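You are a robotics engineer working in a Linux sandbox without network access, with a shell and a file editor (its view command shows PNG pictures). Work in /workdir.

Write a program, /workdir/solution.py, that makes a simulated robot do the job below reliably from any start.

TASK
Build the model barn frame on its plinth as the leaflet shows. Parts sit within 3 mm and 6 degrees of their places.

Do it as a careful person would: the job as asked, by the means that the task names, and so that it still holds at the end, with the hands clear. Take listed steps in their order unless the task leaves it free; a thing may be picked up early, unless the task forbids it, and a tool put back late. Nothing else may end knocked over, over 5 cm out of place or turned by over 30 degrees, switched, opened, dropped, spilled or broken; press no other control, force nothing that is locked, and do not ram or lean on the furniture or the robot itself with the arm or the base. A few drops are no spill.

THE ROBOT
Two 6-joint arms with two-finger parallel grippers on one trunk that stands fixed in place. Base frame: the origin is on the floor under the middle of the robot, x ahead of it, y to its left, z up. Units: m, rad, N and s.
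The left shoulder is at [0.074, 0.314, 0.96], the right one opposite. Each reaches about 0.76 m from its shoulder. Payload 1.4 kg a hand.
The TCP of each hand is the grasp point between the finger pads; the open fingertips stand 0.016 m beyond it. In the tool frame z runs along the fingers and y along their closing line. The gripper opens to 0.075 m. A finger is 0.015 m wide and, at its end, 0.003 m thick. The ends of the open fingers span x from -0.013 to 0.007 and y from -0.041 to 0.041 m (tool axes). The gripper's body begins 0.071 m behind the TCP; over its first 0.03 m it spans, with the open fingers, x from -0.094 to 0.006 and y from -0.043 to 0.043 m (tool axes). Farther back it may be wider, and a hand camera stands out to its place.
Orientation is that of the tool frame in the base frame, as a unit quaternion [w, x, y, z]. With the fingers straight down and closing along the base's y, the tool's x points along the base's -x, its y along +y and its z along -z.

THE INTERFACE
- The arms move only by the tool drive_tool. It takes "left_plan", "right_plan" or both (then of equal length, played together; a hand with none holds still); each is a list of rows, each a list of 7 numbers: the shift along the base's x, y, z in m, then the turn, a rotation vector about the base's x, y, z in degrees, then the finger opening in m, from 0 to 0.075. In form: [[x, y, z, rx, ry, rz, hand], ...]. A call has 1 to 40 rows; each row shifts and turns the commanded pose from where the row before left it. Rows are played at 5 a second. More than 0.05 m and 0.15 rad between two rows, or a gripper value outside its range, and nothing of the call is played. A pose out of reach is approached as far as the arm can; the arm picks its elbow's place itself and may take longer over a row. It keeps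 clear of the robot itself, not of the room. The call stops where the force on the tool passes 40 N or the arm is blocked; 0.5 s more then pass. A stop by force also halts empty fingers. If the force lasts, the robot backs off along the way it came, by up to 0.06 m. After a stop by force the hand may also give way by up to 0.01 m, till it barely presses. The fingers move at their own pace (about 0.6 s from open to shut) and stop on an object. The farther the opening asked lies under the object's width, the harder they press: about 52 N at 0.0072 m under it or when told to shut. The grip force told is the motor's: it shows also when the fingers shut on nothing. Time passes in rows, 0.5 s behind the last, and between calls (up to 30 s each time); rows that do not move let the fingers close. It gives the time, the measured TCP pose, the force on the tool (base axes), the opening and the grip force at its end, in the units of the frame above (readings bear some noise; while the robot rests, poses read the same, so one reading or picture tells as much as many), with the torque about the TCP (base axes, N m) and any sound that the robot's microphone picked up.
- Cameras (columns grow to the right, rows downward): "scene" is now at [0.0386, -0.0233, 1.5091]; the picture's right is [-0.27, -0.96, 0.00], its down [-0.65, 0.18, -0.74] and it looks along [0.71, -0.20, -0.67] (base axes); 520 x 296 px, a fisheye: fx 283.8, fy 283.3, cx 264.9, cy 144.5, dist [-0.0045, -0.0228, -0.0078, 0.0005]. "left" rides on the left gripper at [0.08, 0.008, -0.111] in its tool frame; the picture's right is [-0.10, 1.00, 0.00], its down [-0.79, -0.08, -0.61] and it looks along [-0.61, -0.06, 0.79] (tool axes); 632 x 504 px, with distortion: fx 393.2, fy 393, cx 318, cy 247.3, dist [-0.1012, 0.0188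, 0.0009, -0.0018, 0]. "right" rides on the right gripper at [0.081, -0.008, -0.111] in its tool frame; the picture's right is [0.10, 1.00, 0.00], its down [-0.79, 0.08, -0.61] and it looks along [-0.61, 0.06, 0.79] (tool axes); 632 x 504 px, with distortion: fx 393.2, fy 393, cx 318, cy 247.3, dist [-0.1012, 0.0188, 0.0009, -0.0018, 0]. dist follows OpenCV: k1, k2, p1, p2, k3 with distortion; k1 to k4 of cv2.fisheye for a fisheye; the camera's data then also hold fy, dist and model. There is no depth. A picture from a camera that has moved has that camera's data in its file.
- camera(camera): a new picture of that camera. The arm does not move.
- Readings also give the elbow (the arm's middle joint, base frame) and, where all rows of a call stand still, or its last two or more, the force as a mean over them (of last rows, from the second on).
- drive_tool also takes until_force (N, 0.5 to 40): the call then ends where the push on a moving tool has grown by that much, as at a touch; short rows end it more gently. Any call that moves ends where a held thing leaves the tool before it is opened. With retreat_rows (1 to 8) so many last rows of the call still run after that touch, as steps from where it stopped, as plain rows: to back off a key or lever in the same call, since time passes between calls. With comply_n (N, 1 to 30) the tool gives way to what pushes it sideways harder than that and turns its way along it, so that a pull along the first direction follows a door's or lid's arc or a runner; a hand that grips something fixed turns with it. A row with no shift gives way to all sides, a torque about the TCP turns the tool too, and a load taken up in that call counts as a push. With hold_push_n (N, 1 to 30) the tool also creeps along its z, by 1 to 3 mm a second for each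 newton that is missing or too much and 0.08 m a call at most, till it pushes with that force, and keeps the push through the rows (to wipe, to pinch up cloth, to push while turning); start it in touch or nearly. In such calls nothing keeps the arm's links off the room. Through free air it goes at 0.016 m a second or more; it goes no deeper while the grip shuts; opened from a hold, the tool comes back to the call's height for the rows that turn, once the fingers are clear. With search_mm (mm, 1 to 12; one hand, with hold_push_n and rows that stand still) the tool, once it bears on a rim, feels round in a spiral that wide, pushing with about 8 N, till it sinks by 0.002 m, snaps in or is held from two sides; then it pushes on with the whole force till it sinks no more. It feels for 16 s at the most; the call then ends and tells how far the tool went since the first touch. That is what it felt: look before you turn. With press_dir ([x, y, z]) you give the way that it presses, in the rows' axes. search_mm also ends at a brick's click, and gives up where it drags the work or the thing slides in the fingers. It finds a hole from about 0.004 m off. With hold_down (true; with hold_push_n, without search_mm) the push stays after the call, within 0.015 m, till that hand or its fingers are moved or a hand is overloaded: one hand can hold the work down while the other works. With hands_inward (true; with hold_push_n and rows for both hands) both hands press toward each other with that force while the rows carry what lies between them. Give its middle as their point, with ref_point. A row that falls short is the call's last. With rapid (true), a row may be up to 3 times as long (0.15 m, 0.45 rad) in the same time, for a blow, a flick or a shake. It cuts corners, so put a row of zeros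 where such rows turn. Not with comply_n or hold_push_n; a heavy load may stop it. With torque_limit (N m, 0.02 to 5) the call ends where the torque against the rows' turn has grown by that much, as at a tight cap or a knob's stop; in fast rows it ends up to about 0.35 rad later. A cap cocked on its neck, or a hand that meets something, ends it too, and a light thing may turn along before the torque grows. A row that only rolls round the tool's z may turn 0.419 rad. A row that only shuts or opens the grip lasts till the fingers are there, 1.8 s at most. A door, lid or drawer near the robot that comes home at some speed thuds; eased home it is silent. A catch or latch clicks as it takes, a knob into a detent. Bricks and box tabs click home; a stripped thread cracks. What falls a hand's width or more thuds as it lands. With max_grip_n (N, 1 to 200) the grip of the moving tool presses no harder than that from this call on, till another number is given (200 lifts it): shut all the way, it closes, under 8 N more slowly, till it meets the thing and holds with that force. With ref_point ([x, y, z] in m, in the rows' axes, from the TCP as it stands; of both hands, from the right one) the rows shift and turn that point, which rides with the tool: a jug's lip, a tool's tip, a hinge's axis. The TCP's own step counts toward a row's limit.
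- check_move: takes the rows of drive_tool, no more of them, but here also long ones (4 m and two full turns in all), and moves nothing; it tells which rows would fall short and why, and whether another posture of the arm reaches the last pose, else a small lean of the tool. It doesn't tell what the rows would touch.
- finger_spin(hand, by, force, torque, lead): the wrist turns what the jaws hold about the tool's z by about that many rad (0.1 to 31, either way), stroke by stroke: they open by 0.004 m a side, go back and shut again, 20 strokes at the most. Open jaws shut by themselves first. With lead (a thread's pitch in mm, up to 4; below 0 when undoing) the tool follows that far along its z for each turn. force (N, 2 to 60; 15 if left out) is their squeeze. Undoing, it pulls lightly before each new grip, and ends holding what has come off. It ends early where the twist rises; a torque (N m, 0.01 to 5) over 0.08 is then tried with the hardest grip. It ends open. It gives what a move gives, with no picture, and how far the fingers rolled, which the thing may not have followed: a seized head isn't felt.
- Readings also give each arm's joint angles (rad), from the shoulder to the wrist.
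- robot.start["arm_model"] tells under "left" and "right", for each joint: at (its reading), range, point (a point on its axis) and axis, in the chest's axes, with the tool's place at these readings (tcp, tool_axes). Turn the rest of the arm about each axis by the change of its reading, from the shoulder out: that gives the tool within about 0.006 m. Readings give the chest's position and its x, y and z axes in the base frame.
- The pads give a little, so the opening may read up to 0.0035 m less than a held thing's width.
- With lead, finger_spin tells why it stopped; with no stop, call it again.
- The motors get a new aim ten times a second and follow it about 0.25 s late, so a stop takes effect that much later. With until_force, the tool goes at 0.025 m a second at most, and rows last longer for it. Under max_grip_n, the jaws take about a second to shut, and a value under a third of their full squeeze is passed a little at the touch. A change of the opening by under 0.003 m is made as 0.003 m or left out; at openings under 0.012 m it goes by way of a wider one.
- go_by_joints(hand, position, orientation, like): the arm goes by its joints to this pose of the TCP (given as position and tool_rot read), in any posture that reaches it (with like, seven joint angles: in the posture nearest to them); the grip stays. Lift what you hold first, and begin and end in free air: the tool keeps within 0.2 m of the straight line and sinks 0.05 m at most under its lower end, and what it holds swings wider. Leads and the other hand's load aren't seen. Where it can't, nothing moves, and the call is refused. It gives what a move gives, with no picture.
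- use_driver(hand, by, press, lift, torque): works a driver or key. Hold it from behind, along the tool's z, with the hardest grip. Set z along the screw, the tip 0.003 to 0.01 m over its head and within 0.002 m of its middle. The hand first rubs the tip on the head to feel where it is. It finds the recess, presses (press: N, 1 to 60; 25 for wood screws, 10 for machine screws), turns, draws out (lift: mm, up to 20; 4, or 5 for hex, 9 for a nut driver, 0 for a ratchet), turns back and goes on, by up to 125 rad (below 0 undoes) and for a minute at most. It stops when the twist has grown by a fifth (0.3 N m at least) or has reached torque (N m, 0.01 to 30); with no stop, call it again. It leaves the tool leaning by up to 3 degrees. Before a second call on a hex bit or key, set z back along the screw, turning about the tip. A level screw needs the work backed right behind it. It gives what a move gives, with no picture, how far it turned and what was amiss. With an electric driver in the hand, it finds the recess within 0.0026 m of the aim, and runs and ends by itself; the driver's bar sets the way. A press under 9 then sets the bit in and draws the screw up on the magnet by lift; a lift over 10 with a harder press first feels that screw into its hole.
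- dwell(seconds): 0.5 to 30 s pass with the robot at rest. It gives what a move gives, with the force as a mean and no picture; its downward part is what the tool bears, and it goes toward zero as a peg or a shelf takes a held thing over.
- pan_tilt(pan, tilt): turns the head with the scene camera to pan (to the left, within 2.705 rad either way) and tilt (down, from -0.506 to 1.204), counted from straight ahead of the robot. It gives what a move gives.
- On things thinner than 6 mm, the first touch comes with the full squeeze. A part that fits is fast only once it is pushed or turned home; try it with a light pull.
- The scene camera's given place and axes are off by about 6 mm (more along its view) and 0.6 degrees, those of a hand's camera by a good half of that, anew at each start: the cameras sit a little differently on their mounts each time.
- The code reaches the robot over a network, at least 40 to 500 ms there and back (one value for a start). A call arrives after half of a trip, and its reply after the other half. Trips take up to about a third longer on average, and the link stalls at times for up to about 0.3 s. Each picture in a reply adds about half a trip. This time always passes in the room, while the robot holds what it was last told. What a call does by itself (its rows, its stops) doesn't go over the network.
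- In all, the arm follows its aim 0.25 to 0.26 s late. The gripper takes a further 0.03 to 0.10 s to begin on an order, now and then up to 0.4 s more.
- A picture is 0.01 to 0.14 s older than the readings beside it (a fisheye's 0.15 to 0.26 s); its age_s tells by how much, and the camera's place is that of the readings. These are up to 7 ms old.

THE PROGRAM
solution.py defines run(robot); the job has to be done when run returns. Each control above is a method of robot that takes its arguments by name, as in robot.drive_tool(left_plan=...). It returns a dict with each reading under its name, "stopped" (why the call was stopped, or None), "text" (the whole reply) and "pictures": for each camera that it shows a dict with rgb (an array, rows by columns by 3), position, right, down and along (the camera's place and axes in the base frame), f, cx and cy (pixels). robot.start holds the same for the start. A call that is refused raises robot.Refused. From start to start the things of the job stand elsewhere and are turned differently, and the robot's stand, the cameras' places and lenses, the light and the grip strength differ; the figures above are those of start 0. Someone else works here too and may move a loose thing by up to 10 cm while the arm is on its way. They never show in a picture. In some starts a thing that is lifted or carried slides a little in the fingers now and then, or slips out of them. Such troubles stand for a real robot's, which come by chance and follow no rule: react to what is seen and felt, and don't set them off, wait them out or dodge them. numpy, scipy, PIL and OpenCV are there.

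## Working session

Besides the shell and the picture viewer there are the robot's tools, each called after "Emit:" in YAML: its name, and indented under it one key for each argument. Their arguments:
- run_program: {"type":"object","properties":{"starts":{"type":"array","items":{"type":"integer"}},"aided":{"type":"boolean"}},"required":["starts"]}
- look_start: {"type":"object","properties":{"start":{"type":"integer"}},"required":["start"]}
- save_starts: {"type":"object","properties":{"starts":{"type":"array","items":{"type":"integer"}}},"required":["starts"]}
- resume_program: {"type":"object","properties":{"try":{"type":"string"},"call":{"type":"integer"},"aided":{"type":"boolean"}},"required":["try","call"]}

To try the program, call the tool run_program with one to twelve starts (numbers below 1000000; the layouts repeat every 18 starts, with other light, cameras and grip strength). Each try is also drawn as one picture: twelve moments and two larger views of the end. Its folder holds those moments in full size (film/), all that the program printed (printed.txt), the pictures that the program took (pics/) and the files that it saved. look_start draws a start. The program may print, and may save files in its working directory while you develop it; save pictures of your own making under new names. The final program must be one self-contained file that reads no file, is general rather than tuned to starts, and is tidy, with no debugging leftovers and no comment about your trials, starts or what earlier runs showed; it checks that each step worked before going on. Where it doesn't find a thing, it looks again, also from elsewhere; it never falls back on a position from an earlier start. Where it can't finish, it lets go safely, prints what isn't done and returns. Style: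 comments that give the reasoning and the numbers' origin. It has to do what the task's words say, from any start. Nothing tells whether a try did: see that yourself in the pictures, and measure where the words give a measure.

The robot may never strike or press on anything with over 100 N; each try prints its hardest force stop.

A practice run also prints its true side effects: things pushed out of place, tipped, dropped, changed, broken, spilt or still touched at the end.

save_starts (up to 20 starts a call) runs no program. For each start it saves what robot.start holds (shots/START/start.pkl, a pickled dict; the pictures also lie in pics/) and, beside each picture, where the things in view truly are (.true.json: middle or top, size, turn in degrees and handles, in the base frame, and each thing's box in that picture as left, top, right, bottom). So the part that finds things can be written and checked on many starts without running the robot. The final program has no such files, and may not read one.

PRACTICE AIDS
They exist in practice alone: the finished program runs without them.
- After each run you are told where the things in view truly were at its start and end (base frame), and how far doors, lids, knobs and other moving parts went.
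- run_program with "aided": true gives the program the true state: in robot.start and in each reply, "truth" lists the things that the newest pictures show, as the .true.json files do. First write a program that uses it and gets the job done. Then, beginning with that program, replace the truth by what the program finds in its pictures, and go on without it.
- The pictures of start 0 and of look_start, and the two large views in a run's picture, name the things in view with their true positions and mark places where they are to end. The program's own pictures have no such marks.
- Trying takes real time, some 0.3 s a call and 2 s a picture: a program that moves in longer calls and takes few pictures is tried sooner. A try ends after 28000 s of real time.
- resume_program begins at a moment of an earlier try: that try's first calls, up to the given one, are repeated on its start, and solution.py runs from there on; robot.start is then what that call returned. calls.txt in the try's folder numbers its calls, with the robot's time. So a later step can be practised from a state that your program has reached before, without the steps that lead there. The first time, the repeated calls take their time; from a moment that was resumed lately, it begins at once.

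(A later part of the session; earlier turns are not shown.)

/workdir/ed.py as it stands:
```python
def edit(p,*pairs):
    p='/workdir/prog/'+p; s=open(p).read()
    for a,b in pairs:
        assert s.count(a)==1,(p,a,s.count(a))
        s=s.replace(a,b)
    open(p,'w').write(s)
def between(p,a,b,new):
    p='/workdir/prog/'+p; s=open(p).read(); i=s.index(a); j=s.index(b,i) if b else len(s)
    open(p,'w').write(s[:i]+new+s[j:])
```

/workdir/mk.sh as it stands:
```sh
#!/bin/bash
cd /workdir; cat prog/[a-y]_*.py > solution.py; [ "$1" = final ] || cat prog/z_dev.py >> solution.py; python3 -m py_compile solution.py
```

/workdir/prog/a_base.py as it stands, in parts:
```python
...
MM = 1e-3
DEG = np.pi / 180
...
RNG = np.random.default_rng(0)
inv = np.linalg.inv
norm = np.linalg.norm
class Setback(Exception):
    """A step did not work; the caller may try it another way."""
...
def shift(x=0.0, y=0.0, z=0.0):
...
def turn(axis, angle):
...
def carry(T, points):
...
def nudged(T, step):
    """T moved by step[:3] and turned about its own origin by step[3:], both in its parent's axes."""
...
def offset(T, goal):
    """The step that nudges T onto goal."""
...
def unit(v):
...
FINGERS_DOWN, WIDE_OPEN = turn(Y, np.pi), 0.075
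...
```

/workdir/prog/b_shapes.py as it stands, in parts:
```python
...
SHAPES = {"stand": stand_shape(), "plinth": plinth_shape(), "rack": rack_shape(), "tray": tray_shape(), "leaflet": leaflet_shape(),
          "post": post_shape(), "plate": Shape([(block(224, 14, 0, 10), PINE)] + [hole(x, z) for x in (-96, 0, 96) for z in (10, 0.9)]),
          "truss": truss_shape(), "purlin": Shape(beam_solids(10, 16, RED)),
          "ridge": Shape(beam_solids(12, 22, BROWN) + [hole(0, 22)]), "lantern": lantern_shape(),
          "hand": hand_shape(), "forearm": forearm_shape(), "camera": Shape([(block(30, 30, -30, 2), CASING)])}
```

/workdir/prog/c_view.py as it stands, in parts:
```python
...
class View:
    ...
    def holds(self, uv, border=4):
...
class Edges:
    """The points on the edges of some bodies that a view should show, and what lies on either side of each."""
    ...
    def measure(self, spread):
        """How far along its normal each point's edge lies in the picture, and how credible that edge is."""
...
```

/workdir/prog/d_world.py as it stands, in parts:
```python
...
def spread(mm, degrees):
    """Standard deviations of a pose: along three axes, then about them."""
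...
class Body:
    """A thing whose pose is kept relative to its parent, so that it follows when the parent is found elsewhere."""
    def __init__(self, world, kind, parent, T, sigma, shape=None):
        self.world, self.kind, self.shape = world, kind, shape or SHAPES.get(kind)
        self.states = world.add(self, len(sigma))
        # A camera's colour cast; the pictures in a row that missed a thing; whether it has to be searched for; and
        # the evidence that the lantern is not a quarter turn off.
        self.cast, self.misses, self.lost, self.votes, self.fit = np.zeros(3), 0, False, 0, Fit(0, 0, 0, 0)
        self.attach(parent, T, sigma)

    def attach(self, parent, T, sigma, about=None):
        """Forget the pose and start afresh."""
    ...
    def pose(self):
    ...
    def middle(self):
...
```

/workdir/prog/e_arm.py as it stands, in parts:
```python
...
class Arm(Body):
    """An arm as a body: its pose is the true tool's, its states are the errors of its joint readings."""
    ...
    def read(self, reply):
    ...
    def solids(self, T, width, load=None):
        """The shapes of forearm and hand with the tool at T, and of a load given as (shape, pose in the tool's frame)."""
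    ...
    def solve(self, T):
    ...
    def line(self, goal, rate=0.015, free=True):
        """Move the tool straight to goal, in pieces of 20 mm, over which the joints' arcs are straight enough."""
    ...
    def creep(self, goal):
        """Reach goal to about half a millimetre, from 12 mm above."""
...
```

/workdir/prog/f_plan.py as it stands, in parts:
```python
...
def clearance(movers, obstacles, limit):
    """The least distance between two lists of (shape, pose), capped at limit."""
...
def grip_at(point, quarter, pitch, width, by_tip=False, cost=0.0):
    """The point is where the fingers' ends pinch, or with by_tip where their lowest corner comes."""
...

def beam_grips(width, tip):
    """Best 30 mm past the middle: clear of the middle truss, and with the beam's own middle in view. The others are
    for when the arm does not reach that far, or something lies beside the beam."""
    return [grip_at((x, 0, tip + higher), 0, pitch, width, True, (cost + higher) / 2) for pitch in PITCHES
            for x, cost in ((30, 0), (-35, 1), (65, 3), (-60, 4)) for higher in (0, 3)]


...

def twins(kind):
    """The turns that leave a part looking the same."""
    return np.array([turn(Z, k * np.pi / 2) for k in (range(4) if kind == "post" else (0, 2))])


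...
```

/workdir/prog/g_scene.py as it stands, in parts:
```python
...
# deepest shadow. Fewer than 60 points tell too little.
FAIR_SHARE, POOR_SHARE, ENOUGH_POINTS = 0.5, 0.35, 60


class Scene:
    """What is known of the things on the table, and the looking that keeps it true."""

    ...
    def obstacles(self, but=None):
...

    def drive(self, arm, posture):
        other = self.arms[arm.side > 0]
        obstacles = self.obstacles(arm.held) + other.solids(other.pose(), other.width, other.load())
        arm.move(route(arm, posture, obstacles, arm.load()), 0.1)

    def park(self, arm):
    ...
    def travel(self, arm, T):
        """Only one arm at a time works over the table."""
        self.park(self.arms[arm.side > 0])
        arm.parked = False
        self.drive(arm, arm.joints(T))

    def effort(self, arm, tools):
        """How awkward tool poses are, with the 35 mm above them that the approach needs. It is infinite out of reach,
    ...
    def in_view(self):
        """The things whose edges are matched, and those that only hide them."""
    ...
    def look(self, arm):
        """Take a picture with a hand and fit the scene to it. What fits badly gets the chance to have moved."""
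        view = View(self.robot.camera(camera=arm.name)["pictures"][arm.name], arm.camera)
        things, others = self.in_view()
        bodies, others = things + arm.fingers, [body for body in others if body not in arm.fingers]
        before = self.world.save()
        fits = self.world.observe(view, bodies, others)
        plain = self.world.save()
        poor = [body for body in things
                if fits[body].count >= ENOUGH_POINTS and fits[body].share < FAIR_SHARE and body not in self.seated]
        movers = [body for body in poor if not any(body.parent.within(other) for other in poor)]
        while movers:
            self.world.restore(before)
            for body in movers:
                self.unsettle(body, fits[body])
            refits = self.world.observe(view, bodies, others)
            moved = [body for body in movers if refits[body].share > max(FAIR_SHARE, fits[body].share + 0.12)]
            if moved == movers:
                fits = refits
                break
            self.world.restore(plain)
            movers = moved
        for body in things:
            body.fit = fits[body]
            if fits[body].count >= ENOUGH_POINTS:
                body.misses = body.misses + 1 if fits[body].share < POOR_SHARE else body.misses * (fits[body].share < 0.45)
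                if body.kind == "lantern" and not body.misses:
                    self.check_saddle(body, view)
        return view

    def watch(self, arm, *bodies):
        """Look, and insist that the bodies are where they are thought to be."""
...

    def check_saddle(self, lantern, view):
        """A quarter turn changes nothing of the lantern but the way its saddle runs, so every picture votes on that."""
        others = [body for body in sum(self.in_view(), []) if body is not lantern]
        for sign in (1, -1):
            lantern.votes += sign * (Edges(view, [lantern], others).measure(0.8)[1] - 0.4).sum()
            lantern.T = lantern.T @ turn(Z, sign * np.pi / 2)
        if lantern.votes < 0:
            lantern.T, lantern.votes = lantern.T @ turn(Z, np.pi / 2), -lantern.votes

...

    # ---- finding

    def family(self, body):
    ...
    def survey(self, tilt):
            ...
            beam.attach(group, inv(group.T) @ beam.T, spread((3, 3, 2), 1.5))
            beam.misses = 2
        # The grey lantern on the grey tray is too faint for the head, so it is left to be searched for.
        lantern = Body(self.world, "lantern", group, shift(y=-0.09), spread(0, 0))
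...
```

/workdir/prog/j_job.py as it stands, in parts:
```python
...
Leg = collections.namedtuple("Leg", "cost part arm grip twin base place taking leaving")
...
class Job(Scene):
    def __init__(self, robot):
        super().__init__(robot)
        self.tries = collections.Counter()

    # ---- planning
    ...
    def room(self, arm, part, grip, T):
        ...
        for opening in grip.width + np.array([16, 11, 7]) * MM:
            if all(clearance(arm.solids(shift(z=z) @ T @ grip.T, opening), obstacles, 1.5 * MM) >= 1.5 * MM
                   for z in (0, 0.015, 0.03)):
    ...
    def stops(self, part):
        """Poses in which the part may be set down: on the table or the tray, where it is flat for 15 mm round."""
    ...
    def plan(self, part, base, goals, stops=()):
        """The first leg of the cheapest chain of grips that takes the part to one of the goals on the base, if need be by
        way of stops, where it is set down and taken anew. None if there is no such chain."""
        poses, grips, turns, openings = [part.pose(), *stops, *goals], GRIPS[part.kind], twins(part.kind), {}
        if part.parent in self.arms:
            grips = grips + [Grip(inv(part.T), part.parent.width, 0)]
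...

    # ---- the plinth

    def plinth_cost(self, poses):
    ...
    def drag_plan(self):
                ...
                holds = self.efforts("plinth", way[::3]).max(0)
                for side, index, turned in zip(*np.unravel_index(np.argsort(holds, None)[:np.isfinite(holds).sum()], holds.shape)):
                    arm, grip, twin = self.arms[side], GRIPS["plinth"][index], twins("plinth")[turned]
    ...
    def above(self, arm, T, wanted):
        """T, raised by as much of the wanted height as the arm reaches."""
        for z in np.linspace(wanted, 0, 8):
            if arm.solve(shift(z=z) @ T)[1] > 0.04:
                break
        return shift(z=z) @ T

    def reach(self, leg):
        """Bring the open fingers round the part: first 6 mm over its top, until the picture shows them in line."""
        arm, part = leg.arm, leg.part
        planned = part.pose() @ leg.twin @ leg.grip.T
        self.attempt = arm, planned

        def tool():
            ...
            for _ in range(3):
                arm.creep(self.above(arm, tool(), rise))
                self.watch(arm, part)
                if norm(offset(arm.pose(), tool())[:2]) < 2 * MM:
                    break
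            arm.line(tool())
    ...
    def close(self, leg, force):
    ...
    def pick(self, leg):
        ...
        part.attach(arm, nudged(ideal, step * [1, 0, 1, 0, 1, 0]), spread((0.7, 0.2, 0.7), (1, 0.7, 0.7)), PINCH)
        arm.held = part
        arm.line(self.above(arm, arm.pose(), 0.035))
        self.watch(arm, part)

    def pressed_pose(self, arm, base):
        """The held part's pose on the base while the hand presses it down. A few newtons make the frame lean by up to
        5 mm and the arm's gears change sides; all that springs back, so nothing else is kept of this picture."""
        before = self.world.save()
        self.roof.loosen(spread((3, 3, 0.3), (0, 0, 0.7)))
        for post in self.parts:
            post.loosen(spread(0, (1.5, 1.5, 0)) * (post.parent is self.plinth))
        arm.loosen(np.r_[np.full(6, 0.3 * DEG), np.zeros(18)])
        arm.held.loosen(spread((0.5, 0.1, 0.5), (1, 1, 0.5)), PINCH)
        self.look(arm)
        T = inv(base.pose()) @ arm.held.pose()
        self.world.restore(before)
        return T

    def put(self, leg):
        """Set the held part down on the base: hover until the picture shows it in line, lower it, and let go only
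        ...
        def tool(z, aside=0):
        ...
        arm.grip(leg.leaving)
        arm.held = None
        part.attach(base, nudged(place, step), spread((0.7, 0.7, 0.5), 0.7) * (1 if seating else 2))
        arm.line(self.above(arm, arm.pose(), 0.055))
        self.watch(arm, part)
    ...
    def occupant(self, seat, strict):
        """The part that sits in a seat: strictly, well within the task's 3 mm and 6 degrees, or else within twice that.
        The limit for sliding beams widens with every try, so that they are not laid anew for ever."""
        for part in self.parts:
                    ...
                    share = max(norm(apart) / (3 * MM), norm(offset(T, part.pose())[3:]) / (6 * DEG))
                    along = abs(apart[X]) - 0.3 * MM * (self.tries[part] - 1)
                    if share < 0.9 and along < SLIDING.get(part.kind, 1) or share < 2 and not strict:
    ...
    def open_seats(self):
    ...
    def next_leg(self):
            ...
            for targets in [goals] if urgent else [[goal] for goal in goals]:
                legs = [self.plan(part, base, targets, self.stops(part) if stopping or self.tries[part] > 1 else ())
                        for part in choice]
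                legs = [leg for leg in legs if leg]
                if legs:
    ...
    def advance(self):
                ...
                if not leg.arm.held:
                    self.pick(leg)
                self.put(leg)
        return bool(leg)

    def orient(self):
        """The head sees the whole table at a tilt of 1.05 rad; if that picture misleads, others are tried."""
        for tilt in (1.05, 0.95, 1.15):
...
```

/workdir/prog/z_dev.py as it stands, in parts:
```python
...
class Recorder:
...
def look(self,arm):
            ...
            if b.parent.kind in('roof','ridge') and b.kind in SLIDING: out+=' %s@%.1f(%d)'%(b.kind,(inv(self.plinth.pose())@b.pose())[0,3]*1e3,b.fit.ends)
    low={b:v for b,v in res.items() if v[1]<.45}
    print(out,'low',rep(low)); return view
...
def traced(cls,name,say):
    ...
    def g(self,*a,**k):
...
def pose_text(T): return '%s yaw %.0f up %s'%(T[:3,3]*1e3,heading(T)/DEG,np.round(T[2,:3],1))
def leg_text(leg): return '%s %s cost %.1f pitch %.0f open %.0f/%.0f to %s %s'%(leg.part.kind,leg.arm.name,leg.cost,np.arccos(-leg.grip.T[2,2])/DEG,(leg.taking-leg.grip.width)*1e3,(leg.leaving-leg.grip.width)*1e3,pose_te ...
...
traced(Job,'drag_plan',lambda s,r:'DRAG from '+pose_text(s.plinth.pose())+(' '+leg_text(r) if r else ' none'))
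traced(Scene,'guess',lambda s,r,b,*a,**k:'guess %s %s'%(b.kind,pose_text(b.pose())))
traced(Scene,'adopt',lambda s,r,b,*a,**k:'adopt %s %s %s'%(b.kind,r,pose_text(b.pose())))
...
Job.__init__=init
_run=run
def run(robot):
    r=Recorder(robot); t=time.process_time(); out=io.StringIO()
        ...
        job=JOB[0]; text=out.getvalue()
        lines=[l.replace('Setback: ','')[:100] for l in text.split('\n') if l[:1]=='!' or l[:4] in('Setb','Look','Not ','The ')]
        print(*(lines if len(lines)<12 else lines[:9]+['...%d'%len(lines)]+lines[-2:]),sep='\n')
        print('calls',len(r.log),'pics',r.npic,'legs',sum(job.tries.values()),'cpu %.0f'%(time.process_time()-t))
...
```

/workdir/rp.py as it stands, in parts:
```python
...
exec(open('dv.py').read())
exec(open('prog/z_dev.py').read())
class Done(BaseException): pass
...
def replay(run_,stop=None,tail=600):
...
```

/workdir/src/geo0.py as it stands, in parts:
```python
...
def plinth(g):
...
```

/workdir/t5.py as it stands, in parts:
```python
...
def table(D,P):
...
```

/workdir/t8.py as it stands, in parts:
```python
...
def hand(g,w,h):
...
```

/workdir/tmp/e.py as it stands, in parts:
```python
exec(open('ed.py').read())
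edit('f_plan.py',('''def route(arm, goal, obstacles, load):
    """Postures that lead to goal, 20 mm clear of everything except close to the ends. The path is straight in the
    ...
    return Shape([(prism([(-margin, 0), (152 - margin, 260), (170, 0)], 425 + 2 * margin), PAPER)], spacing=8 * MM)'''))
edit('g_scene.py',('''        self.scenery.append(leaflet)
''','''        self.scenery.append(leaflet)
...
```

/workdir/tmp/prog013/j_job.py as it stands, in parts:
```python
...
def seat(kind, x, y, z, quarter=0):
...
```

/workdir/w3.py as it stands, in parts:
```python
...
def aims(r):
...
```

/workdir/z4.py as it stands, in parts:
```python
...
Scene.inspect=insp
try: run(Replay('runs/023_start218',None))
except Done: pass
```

```bash
cd /workdir; cp -r prog prog_v8a; python - <<'E'
exec(open('ed.py').read())
between('f_plan.py','def beam_grips','def twins','''def beam_grips(kind, rolls, tip):
    """For a beam that is rolled by these quarter turns, with the fingertips that far above its underside. It is best
    held 30 mm past the middle: clear of the middle truss, and with its own middle in view. The other places are for
    when the arm does not reach that far, or something lies beside the beam."""
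    shape, grips = SHAPES[kind], []
    for roll, pitch, higher in itertools.product(rolls, PITCHES, (0, 3)):
        _, width, height = np.abs(carry(turn(X, roll * np.pi / 2), shape.high - shape.low))
        underside = shift(*shape.middle) @ turn(X, roll * np.pi / 2) @ shift(z=-height / 2)
        for x, cost in ((30, 0), (-35, 1), (65, 3), (-60, 4)):
            grip = grip_at((x, 0, tip + higher), 0, pitch, width / MM, True, (cost + higher) / 2)
            grips.append(grip._replace(T=underside @ grip.T))
    return grips


PITCHES = list(range(-40, 41, 10))
STEEP = PITCHES + [sign * pitch for sign in (1, -1) for pitch in (45, 50, 55, 60, 75, 90, 105, 120)]
# For a beam that is upright, on its side and upside down.
BEAM_GRIPS = {kind: [beam_grips(kind, [0], tip), beam_grips(kind, [1, -1], 2.6), beam_grips(kind, [2], tip)]
              for kind, tip in (("plate", 2.6), ("purlin", 4), ("ridge", 8))}
# Posts are held near the top, a truss by its cheeks, which shows the camera its face, and the lantern by its eaves.
GRIPS = {"post": [grip_at((0, 0, 80), 0, pitch, 14) for pitch in STEEP],
         "truss": [grip_at((0, 0, 62 if abs(pitch) < 70 else 67), 1, pitch, 24, abs(pitch) < 70) for pitch in STEEP],
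         "lantern": [grip_at((0, 0, 33), k, pitch, 30) for k in (0, 1) for pitch in STEEP],
         "plinth": [grip_at((0, y, z), k, pitch, 30, True) for y in (-48, 48) for k, z in ((0, 17), (1, 24.5))
                    for pitch in PITCHES],
         **{kind: by_roll[0] for kind, by_roll in BEAM_GRIPS.items()}}


def roll_of(part):
    """By how many quarter turns, 0 to 2, a beam is rolled from upright, as it lies or as its hand has it."""
    up = -part.T[Z, :3] if part.parent.kind == "hand" else part.pose()[Z, :3]
    return round(abs(np.arctan2(up[Y], up[Z])) / (np.pi / 2)) if part.kind in BEAM_GRIPS else 0


def raised(T, height):
    """A tool pose, moved upward within the plane of its fingers, so that they pass what is between them."""
    return shift(*height * unit([0, 0, 1] - T[Z, Y] * T[:3, Y])) @ T


''')
edit('g_scene.py',
('''FAIR_SHARE, POOR_SHARE, ENOUGH_POINTS = 0.5, 0.35, 60
''','''FAIR_SHARE, POOR_SHARE, ENOUGH_POINTS = 0.5, 0.35, 60
# Turns that change only a detail of a part: the way the lantern's saddle runs, or the side of a beam's notch.
LOOKALIKE = {"lantern": turn(Z, np.pi / 2),
             **{kind: shift(z=SHAPES[kind].high[Z]) @ turn(X, np.pi) for kind in ("purlin", "ridge")}}
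'''),
('''        """Only one arm at a time works over the table."""
        self.park(self.arms[arm.side > 0])
''','''        """Only one arm at a time works over the table, unless the other is holding a part out to it."""
        if arm.held or not self.partner(arm).held:
            self.park(self.partner(arm))
'''),
('''    def drive(self, arm, posture):
        other = self.arms[arm.side > 0]
''','''    def partner(self, arm):
        return self.arms[arm is self.arms[0]]

    def drive(self, arm, posture):
        other = self.partner(arm)
'''),
('''                if body.kind == "lantern" and not body.misses:
                    self.check_saddle(body, view)
''','''                if body.kind in LOOKALIKE and not body.misses and body.votes < 40:
                    self.check_detail(body, view)
'''),
('''            beam.misses = 2
''','''            beam.misses, beam.votes = 2, 5
'''))
between('g_scene.py','    def check_saddle','    # ---- finding','''    def check_detail(self, part, view):
        """The edges round the part's middle vote between its pose and the one that looks alike. A good picture gives
        about ten votes."""
        others = [body for body in sum(self.in_view(), []) if body is not part]
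        alike = part.T @ LOOKALIKE[part.kind]
        for part.T, sign in ((alike, -1), (part.T, 1)):
            edges = Edges(view, [part], others)
            part.votes += sign * (edges.measure(0.8)[1] - 0.4) @ (np.abs(edges.local[:, X]) < 16 * MM)
        if part.votes < 0:
            part.T, part.votes = alike, -part.votes

    def inspect(self, point, seen, arms=None):
        """Look at a point from the easiest direction that is not yet among those seen: from 0.27 m, or from farther
        if things are in the way."""
        # The fingers hide the picture's middle, so the point is put 22 degrees off their line.
        sight, options = np.array([-np.sin(22 * DEG), 0, np.cos(22 * DEG)]), []
        turns = np.array([shift(*point) @ turn(Z, swing * DEG) @ turn(Y, -pitch * DEG) @ FINGERS_DOWN
                          for swing in range(-120, 121, 20) for pitch in range(-10, 51, 10)])
        for arm, extra in itertools.product(arms or self.arms, (0, 0.05, 0.1)):
            tools = turns @ shift(*-(arm.camera.T[:3, 3] + (0.27 + extra) * sight))
            alike = sum(np.exp(-(norm((tools @ arm.camera.T)[:, :3, 3] - eye, axis=1) / 0.12) ** 2) for eye in seen)
            costs = self.effort(arm, tools) + 5 * alike + 0.5 * arm.parked + 100 * extra
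            options += [(cost, arm, T) for cost, T in zip(costs, tools) if cost < np.inf]
        for _, arm, T in sorted(options, key=lambda option: option[0]):
            if clearance(arm.solids(T, WIDE_OPEN), self.obstacles(), 0.03) >= 0.03:
                arm.opening, self.attempt = WIDE_OPEN, (arm, T)
                self.travel(arm, T)
                seen.append(arm.camera.pose()[:3, 3])
                return self.look(arm)
        raise Setback("no hand can look there")

''')
edit('d_world.py',('the evidence that the lantern is not a quarter turn off.','the evidence that it is not turned into a pose that only looks alike.'))
edit('j_job.py',
('''        self.tries = collections.Counter()
''','''        self.tries, self.layings = collections.Counter(), collections.Counter()
        # The base of a leg that ends in the other hand.
        self.air = Body(self.world, "air", None, np.eye(4), spread(0, 0))
'''),
('arm.solids(shift(z=z) @ T @ grip.T, opening)','arm.solids(raised(T @ grip.T, z), opening)'),
('''        poses, grips, turns, openings = [part.pose(), *stops, *goals], GRIPS[part.kind], twins(part.kind), {}
''','''        poses, turns, openings = [part.pose(), *stops, *goals], twins(part.kind), {}
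        grips = BEAM_GRIPS[part.kind][roll_of(part)] if roll_of(part) else GRIPS[part.kind]
'''),
('''    # ---- the plinth
''','''    def meeting_poses(self, beam, count):
        """Poses between the arms in which a rolled beam is half a quarter turn nearer to upright."""
        return np.array([shift(*RNG.uniform((0.25, -0.25, 0.85), (0.55, 0.25, 1.1))) @ turn(Z, RNG.uniform(0, 2 * np.pi))
                         @ turn(X, RNG.choice([-1, 1]) * (roll_of(beam) - 0.5) * np.pi / 2) for _ in range(count)])

    def meeting(self, giver):
        """Where the giver is to hold out its beam, and the leg by which the other hand takes it from there."""
        beam, taker = giver.held, self.partner(giver)
        poses, grips, turns = self.meeting_poses(beam, 3000), BEAM_GRIPS[beam.kind][roll_of(beam) - 1], twins(beam.kind)
        # The lower the beam, the less harm is done if it falls.
        giving = self.effort(giver, poses @ inv(beam.T)) + 10 * poses[:, Z, 3]
        poses, giving = poses[giving < np.inf], giving[giving < np.inf]
        seats = [self.plinth.pose() @ seat.place for seat in self.open_seats() if seat.kind == beam.kind]
        efforts = self.efforts(beam.kind, [*poses, *seats], grips)[:, self.arms.index(taker)]
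        costs = efforts[:len(poses)] + giving[:, None, None] + efforts[len(poses):].min((0, 2), initial=14)[:, None]
        # The fingers keep 55 mm apart along the beam, and the hands 15 mm from one another and from all else.
        apart = np.array([(turns @ grip.T)[:, X, 3] for grip in grips]) - inv(beam.T)[X, 3]
        costs[:, np.abs(apart) < 0.055] = np.inf
        for k, index, turned in cheapest(costs)[:400]:
            grip, opening = grips[index], grips[index].width + 20 * MM
            offer, T = poses[k] @ inv(beam.T), poses[k] @ turns[turned] @ grip.T
            hands = [giver.solids(offer, giver.width + 20 * MM), taker.solids(T, opening)]
            if clearance(*hands, 0.015) >= 0.015 <= clearance(sum(hands, [(beam.shape, poses[k])]), self.obstacles(beam), 0.015):
                return offer, Leg(costs[k, index, turned], beam, taker, grip, turns[turned], None, None, opening, opening)
        raise Setback(f"the hands cannot meet at the {beam.kind}")

    # ---- the plinth
'''),
('''zip(*np.unravel_index(np.argsort(holds, None)[:np.isfinite(holds).sum()], holds.shape)):''','cheapest(holds):'),
('''            if arm.solve(shift(z=z) @ T)[1] > 0.04:
                break
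        return shift(z=z) @ T
''','''            if arm.solve(raised(T, z))[1] > 0.04:
                break
        return raised(T, z)
'''),
('''                arm.creep(self.above(arm, tool(), rise))
                self.watch(arm, part)
                if norm(offset(arm.pose(), tool())[:2]) < 2 * MM:
''','''                arm.creep(self.above(arm, tool(), rise))
                self.watch(arm, part)
                if norm(offset(arm.pose(), self.above(arm, tool(), rise))[:2]) < 2 * MM:
'''),
('''        arm, part = leg.arm, leg.part
        self.reach(leg)
        self.close(leg, 40)
''','''        arm, part, giver = leg.arm, leg.part, self.partner(leg.arm)
        self.reach(leg)
        self.close(leg, 40)
'''),
('''        arm.held = part
        arm.line(self.above(arm, arm.pose(), 0.035))
        self.watch(arm, part)
''','''        arm.held = part
        if giver.held:
            giver.held = None
            giver.grip(giver.width + 20 * MM)
            giver.line(self.above(giver, giver.pose(), 0.05))
        else:
            arm.line(self.above(arm, arm.pose(), 0.035))
        self.watch(arm, part)

    def hand_over(self, giver):
        """One hand cannot right a beam that has rolled over, for it would have to lie flat on the table. So the other
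        takes it in the air, a quarter turn further round, while each leans by 45 degrees."""
        offer, leg = self.meeting(giver)
        self.attempt = giver, offer
        self.travel(giver, offer)
        self.watch(giver, leg.part)
        self.pick(leg)
'''),
('''        arm.held = None
        part.attach(base, nudged(place, step)''','''        arm.held = None
        self.layings[part] += seating
        part.attach(base, nudged(place, step)'''),
('The limit for sliding beams widens with every try, so','The limit for a sliding beam widens each time it is laid, so'),
('that they are not laid anew for ever','that this comes to an end'),
('(self.tries[part] - 1)','(self.layings[part] - 1)'),
('''                legs = [self.plan(part, base, targets, self.stops(part) if stopping or self.tries[part] > 1 else ())
                        for part in choice]
''','''                legs = [self.plan(part, self.air, self.meeting_poses(part, 300)) if roll_of(part) else
                        self.plan(part, base, targets, self.stops(part) if stopping or self.tries[part] > 1 else ())
                        for part in choice]
'''),
('''                    self.pick(leg)
                self.put(leg)
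''','''                    self.pick(leg)
                if leg.base is self.air:
                    self.hand_over(leg.arm)
                else:
                    self.put(leg)
'''))
edit('f_plan.py',('''def twins(kind):''','''def cheapest(costs):
    """The indices of an array's finite entries, the least first."""
    return np.transpose(np.unravel_index(np.argsort(costs, None)[:np.isfinite(costs).sum()], costs.shape))


def twins(kind):'''))
edit('z_dev.py',("traced(Scene,'guess'","traced(Job,'meeting',lambda s,r,g:'MEET %s %s taker grip x %.0f pitch %.0f cost %.1f'%(g.name,pose_text(r[0]@g.held.T),r[1].grip.T[0,3]*1e3,np.arcsin(r[1].grip.T[0,2])/DEG,r[1].cost))\ntraced(Scene,'guess'"),
("    low={b:v","    out+=''.join(' v%s%.0f'%(b.kind[0],b.votes) for b in self.parts if b.kind in LOOKALIKE and b.votes<40 and b.fit.count>60)\n    low={b:v"))
E
./mk.sh; cat > z5.py <<'E'
exec(open('rp.py').read())
r=sys.argv[1]; job=replay(r,int(sys.argv[2]) if len(sys.argv)>2 else None,int(sys.argv[3]) if len(sys.argv)>3 else 2500)
E
python z5.py runs/023_start208 0 9000 | cut -c1-170 | tail -70
```

```text
 84 lP put   d[0.2 0.1 0.8] err[ 0.8 -0.9 12.1][ 0.4  0.9 -0.4] roof[0. 0. 0.] slip[ 1.6  0.6 -1.6][-0.4  1.5  0.1] post:119/0.79 low 
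 86 lP put   d[ 0.2 -0.3  1.2] err[ 2.2 -1.  11.9][ 0.4 -0.9 -0.3] roof[0. 0. 0.] slip[ 0.8  0.5 -0.8][-0.2  0.7  0.2] post:117/0.76 low 
 90 l  put   d[-0.2 -0.5  0.4] err[-0.3 -1.  22.3][-0.1 -0.  -0. ] slip[-0.  0.  0.][0. 0. 0.] post:122/0.65 low 
 92 lP put   d[-0.1  0.  -0.1] err[ 1.6 -0.5  0.3][ 0.1  0.2 -0.1] roof[0. 0. 0.] slip[ 0.4  0.2 -0.5][-0.1  0.5  0.1] post:103/0.73 low 
 95 l  put   d[-0.5 -0.1 -0.4] SET[-0.1  0.2  0.1][-0.2 -0.  -0. ] post:106/0.79 low 
LEG post left cost 12.0 pitch 30 open 16/16 to [491.6  -9.3 752.8] yaw -0 up [0. 0. 1.]  (0.1s)
 97 l  reach d[-0.1 -0.   0.2] err[ 3.2 -0.9 92.8][-0.2 -0.7  0. ] post:85/0.66 low 
100 l  reach d[-0.3 -0.2 -0.3] err[ 0.1 -1.8 48.7][-0.  -0.4 -0.1] post:130/0.64 low 
102 l  reach d[-0.2  0.2 -0.2] err[1.3 0.4 1.3][-0.2 -0.1 -0.2] post:136/0.71 low 
105 l  pick  d[-0.  -0.6  0.3] slip[ 0.7 -0.5  0.2][ 0.2  0.1 -0.2] post:144/0.71 low 
107 l  put   d[ 1.4  1.5 -0.4] err[-2.  -0.5 47.7][0.5 0.4 0.2] slip[-0.   0.2  0. ][-0.1 -0.1 -0. ] post:149/0.81 low 
110 l  put   d[-0.7 -1.1  0.5] err[-0.8 -1.  21.9][-0.3 -0.2 -0.2] slip[-0.  0. -0.][ 0.  -0.   0.1] post:148/0.80 low 
113 l  put   d[-0.2 -0.4  0.5] err[-1.5  1.7 18.7][ 0.1  0.7 -0. ] slip[ 0.  0. -0.][ 0. -0.  0.] post:142/0.75 low 
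116 l  put   d[ 0.  -0.1 -0.2] err[ 2.2 -0.7 24.7][-0.2 -0.4  0. ] slip[-0.  0. -0.][ 0. -0.  0.] post:148/0.78 low 
119 l  put   d[ 0.2  0.5 -0.2] err[-3.   1.3 20. ][ 0.3  0.5 -0.3] slip[ 0.  0. -0.][ 0. -0.  0.] post:148/0.75 low 
121 lP put   d[-0.7 -0.8 -0.2] err[-0.5 -0.2 -0. ][ 0.1  0.6 -0.6] roof[0. 0. 0.] slip[ 0.8  0.2 -0.4][-0.   0.5  0.1] post:127/0.77 low 
124 l  put   d[-0.6 -0.4 -1. ] SET[-0.3  0.3  0.1][-0.2 -0.2 -0.2] post:122/0.83 low 
LEG post left cost 12.0 pitch 30 open 16/16 to [ 395.5 -105.3  752.7] yaw -90 up [-0.  0.  1.]  (0.1s)
126 l  reach d[ 0.  -1.   0.5] err[ 2.  -0.4 91.7][-0.1 -0.5 -0.2] post:89/0.66 low 
129 l  reach d[-0.9 -0.9 -0.6] err[ 1.5  1.2 48.4][-0.1 -0.2  0.1] post:131/0.71 low 
131 l  reach d[ 0.5 -0.3 -0. ] err[-0.2  1.8 -0.2][0.1 0.3 0.1] post:139/0.72 low 
134 l  pick  d[-0.1  0.1  0.1] slip[-0.3 -1.  -0.1][ 0.8 -0.1 -0. ] post:140/0.78 low 
136 l  put   d[ 2.   1.1 -0.1] err[ 0.7  1.4 51.2][ 0.  -0.5 -0.1] slip[-0.   0.1 -0. ][-0.1 -0.  -0. ] post:148/0.78 vl12 low 
139 l  put   d[-1.4 -1.1 -0.2] err[ 1.1 -0.8 21.6][ 0.1 -0.5 -0. ] slip[-0.1  0.   0.1][-0. -0.  0.] post:148/0.77 vl13 low 
142 l  put   d[ 0.3 -0.2  0.1] err[ 0.8 -0.7 21.9][ 0.1 -0.1  0. ] slip[-0.  0.  0.][-0. -0.  0.] post:147/0.75 vl14 low 
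144 lP put   d[-0.6 -0.4  0.1] err[ 0.   1.1 -0. ][ 0.3 -0.2  0. ] roof[0. 0. 0.] slip[ 1.   0.4 -0.6][-0.3  0.6  0.1] post:127/0.80 vl14 low 
147 l  put   d[-1.1 -0.6 -1.1] SET[0.1 0.1 0.2][-0.2 -0.2 -0.2] post:133/0.82 vl17 low 
LEG post left cost 11.1 pitch 20 open 16/16 to [491.6  86.7 752.8] yaw -0 up [0. 0. 1.]  (0.1s)
149 l  reach d[-0.3 -0.6  0.3] err[ 2.4  3.2 91.5][ 0.2 -0.7  0.5] post:120/0.68 low 
152 l  reach d[-0.2 -0.4 -0.4] err[ 0.7 -1.3 47.2][-0.1  0.  -0.5] post:137/0.66 low 
154 l  reach d[-0.  -0.5  0.5] err[-2.  -0.2 -0.6][-0.1  0.5 -0.4] post:142/0.72 low 
157 l  pick  d[-0.3 -0.3 -0.1] slip[-0.4  0.1  0.1][-0.2 -0.1 -0.2] post:143/0.76 low 
159 l  put   d[0.5 0.9 0.3] err[-3.9 -3.1 49.3][ 0.1  0.5 -0.2] slip[-0.  0. -0.][ 0.  -0.   0.1] post:147/0.73 low 
162 l  put   d[-0.7 -0.9 -0.8] err[-3.1 -1.2 18.9][ 0.1  0.4 -0. ] slip[ 0.   0.  -0.1][ 0. -0.  0.] post:147/0.73 low 
165 l  put   d[-0.2 -1.2  0.9] err[ 2.9 -1.  24. ][-0.4 -0.3  0.1] slip[ 0.  -0.  -0.1][ 0.1 -0.   0.1] post:145/0.61 low 
168 l  put   d[-1.  -1.4 -0. ] err[ 0.6  1.2 20.9][-0.2 -0.   0. ] slip[ 0.  -0.  -0.1][ 0.  -0.   0.1] post:143/0.59 low 
171 l  put   d[-0.4 -1.   0.1] err[-3.4  0.1 19.1][ 0.3  0.4 -0.4] slip[ 0.  -0.  -0.1][ 0. -0.  0.] post:142/0.58 low 
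173 lP put   d[-0.8  0.1 -0.8] err[-0.6  0.2  0.5][-0.2  0.4 -0.3] roof[0. 0. 0.] slip[ 0.9 -0.2  0.6][ 0.1  0.1 -0. ] post:123/0.72 low 
176 l  put   d[-0.7 -0.8 -0.6] SET[ 0.1 -0.   0.2][ 0.1  0.  -0. ] post:142/0.80 low 
LEG post left cost 10.8 pitch 10 open 16/16 to [395.6  -9.1 752.8] yaw -0 up [0. 0. 1.]  (0.0s)
178 l  reach d[ 0.  -0.3  0.7] err[-2.1  2.5 87.4][-0.1  0.1  0.3] post:118/0.68 low 
181 l  reach d[-0.9 -1.  -0.7] err[-0.2 -0.8 46.2][ 0.2  0.3 -0.2] post:127/0.67 low 
183 l  reach d[ 0.1 -0.1  0.1] err[1.3 0.3 3.8][-0.3 -0.3 -0. ] post:140/0.66 low 
187 l  reach d[-0.  -0.9  0.4] err[ 1.5  0.7 50.8][-0.3 -0.4 -0.1] post:131/0.69 low 
189 l  reach d[-0.4 -0.3 -0.2] err[-0.8  1.1  1.4][-0.2 -0.1 -0.1] post:140/0.71 low 
192 l  pick  d[-0.6 -0.1 -0.5] slip[-0.2 -0.8 -0.2][ 0.6 -0.1 -0. ] post:143/0.74 low 
194 l  put   d[1.1 1.3 0.2] err[ 0.3 -6.2 59.9][-0.8 -0.6 -0.6] slip[ 0.1  0.1 -0.2][-0.1 -0.   0.1] post:143/0.77 low 
197 l  put   d[-0.9 -1.4 -0.2] err[-1.2 -0.4 21.6][-0.2  0.1 -0.1] slip[ 0.   0.  -0.1][ 0.  -0.   0.1] post:143/0.79 low 
200 l  put   d[-0.6 -0.4 -0.4] err[-1.6  0.7 21.4][ 0.2  0.3 -0.2] slip[ 0.  0. -0.][-0. -0.  0.] post:144/0.77 low 
203 l  put   d[-0.  -0.5  0.2] err[ 0.8 -0.4 23.4][ 0.  -0.3  0. ] slip[ 0.  0. -0.][-0. -0.  0.] post:145/0.77 low 
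205 lP put   d[ 0.   0.1 -0.3] err[-0.8 -0.   0.3][0.1 0.5 0. ] roof[0. 0. 0.] slip[ 0.7  0.2 -0.2][-0.1  0.4  0.1] post:127/0.76 low 
208 l  put   d[-0.1 -0.8 -0.3] SET[-0.1  0.3  0.3][ 0.1  0.1 -0. ] post:120/0.76 low 
LEG post left cost 10.6 pitch 0 open 16/16 to [395.7  87.1 752.7] yaw -90 up [-0.  0.  1.]  (0.0s)
210 l  reach d[ 0.3  0.1 -0.6] err[-0.4  1.5 88.2][ 0.2 -0.5  0.6] post:96/0.72 low 
213 l  reach d[0.2 0.3 0.2] err[ 0.6  1.4 47.7][-0.1 -0.3 -0.1] post:113/0.65 low 
215 l  reach d[0.3 0.6 0. ] err[ 2.2  1.  -0.2][-0.1 -0.2 -0.2] post:136/0.65 low 
218 l  pick  d[ 0.7  0.  -0.4] slip[-0.6 -0.8 -0.6][ 0.6 -0.3 -0. ] post:142/0.84 low 
220 l  put   d[ 0.9  1.1 -0.5] err[-3.2 -1.2 51.7][ 0.4  0.  -0.2] slip[ 0.   0.1 -0.1][-0.1 -0.  -0.1] post:144/0.56 low 
223 l  put   d[-0.6 -0.2 -0.2] err[ 1.5  0.7 22.4][ 0.3 -0.5  0.1] slip[ 0.1  0.1 -0. ][-0.  0. -0.] post:142/0.55 low 
226 l  put   d[-0.1 -0.5 -0.2] err[-0.4 -0.7 22.3][ 0.  -0.1 -0.2] slip[ 0.   0.1 -0. ][-0. -0. -0.] post:145/0.59 low 
228 lP put   d[0.5 0.9 0.6] err[0.3 0.5 1. ][-0.1 -0.2 -0.2] roof[0. 0. 0.] slip[0.3 0.7 0.2][-0.5 -0.   0.1] post:134/0.76 low 
231 l  put   d[ 0.8  0.3 -0.2] SET[ 0.2 -0.   0.2][-0.2 -0.  -0.2] post:122/0.64 low 
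LEG plate right cost 12.6 pitch 20 open 16/16 to [491.7  -9.  848.7] yaw 90 up [ 0. -0.  1.]  (0.1s)
234 r  reach d[0.4 0.  0.1] err[-1.1 -0.9 52. ][-0.2  0.3 -0.3] plate:205/0.95 low 
237 r  reach d[-0.4  3.3  0.4] err[ 0.8  4.6 15.9][-0.3 -0.4  0.3] plate:221/0.92 low 
240 r  reach d[-0.2  0.4  0.2] err[ 2.5 -0.3 15.9][ 0.  -0.3 -0.1] plate:224/0.90 low 
243 r  reach d[0.2 1.2 0.1] err[-1.3  0.6 12.4][ 0.2  0.  -0. ] plate:223/0.91 low 
245 r  reach d[-0.1  0.1 -0.1] err[-2.5  0.1 -2.6][-0.1  0.8  0.1] plate:242/0.90 low 
DIVERGED at 246 drive_tool drive_tool
```

```bash
cd /workdir; python - <<'E'
exec(open('ed.py').read())
edit('z_dev.py',("_run=run\n","""# drop test: let go of a carried part on purpose
DROPS=dict(purlin=[0,3],ridge=[0]); DROP_AT=(0.05,0.5)
DROP=[]; CARRIES=collections.Counter(); DRNG=[]
_put=Job.put
def put(self,leg):
    if not DRNG: DRNG.append(np.random.default_rng(int(abs(self.robot.start['pictures']['left']['position'][0])*1e7)))
    k=leg.part.kind; DROP[:]=[DRNG[0].uniform(*DROP_AT)] if CARRIES[k] in DROPS.get(k,()) else []; CARRIES[k]+=1
    return _put(self,leg)
Job.put=put
_send=Arm.send
def send(self,aims,rest=2,**o):
    if DROP and self.held and len(aims):
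        f=DROP.pop(); _send(self,aims[:int(f*len(aims))+1]); print('!DROP',len(REC[0].log),self.held.kind,'%.2f'%f,self.held.middle()*1e3)
        self.opening=self.width+0.008; _send(self,[],rest=4); self.opening=0; _send(self,[],rest=6)
    return _send(self,aims,rest,**o)
Arm.send=send
_run=run
"""),
("l[:4] in('Setb','Look','Not ','The ')","l[:4] in('Setb','Look','Not ','The ','MEET')"),
("len(lines)<12 else lines[:9]","len(lines)<18 else lines[:15]"))
E
./mk.sh
cat > z6.py <<'E'
# offline meeting test on an old replay (old code), state copied
exec(open('rp.py').read())
job=replay('runs/023_start218',4,10)
print([b.kind for b in job.things])
rid=[b for b in job.parts if b.kind=='ridge'][0]
job.plinth.T=shift(.43,.11)@turn(Z,np.pi/2)
for roll in (1,2):
  for yaw in (0,.8,1.6):
    rid.attach(job.table,shift(.45,-.36,.006 if roll==1 else .022)@turn(Z,yaw)@turn(X,roll*np.pi/2),spread(1,1)); t=time.time()
    for b in job.parts:
        if b.kind in('plate','purlin'): b.T=shift(3,3)
    leg=job.plan(rid,job.air,job.meeting_poses(rid,300)); print(roll,roll_of(rid),leg and leg_text(leg),'%.1f'%(time.time()-t))
    if not leg: continue
    a=leg.arm; rid.attach(a,inv(leg.grip.T),spread(1,1)); a.held=rid; a.width=leg.grip.width
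    try: job.meeting(a)
    except Setback: pass
    a.held=None
E
python z6.py
```

```text
calls 4 pics 1 legs 0 cpu 6
.] (0.5s)

['tray', 'plinth', 'rack', 'post', 'post', 'post', 'post', 'post', 'post', 'truss', 'truss', 'truss', 'purlin', 'purlin', 'ridge', 'plate', 'plate', 'lantern']
1 1 ridge right cost 12.1 pitch 90 open 16/16 to [372.   28.6 851. ] yaw 109 up [-0.   0.7  0.7]  0.2
MEET right [370.6 161.8 856.7] yaw 159 up [0.  0.7 0.7] taker grip x 30 pitch 0 cost 13.6 (0.2s)
1 1 ridge right cost 12.0 pitch 90 open 16/16 to [278.3  19.6 935.4] yaw 116 up [0.  0.7 0.7]  0.2
MEET right [406.4 201.8 853.1] yaw 152 up [-0.   0.7  0.7] taker grip x 27 pitch 20 cost 13.5 (0.2s)
1 1 ridge right cost 12.0 pitch 90 open 16/16 to [ 472.1 -101.4  893.5] yaw -42 up [ 0.  -0.7  0.7]  0.2
MEET right [ 409.6 -125.3  869.3] yaw 13 up [-0.  -0.7  0.7] taker grip x 32 pitch -10 cost 13.5 (0.2s)
2 2 ridge right cost 12.1 pitch 170 open 16/16 to [260.7 103.2 874.9] yaw -4 up [ 0.  -0.7 -0.7]  0.1
MEET right [357.2 109.7 856. ] yaw -17 up [ 0.  -0.7 -0.7] taker grip x -37 pitch 10 cost 26.8 (0.7s)
2 2 ridge right cost 12.0 pitch 180 open 16/16 to [260.   58.6 928.7] yaw -8 up [ 0.  -0.7 -0.7]  0.1
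MEET right [419.7  67.4 867.2] yaw -18 up [-0.  -0.7 -0.7] taker grip x -37 pitch 10 cost 26.9 (0.6s)
2 2 ridge right cost 11.9 pitch 180 open 16/16 to [382.6 -11.5 903.2] yaw 112 up [-0.   0.7 -0.7]  0.1
MEET right [387.2 -34.5 859.2] yaw 19 up [-0.  -0.7 -0.7] taker grip x 30 pitch 0 cost 26.8 (0.7s)
```

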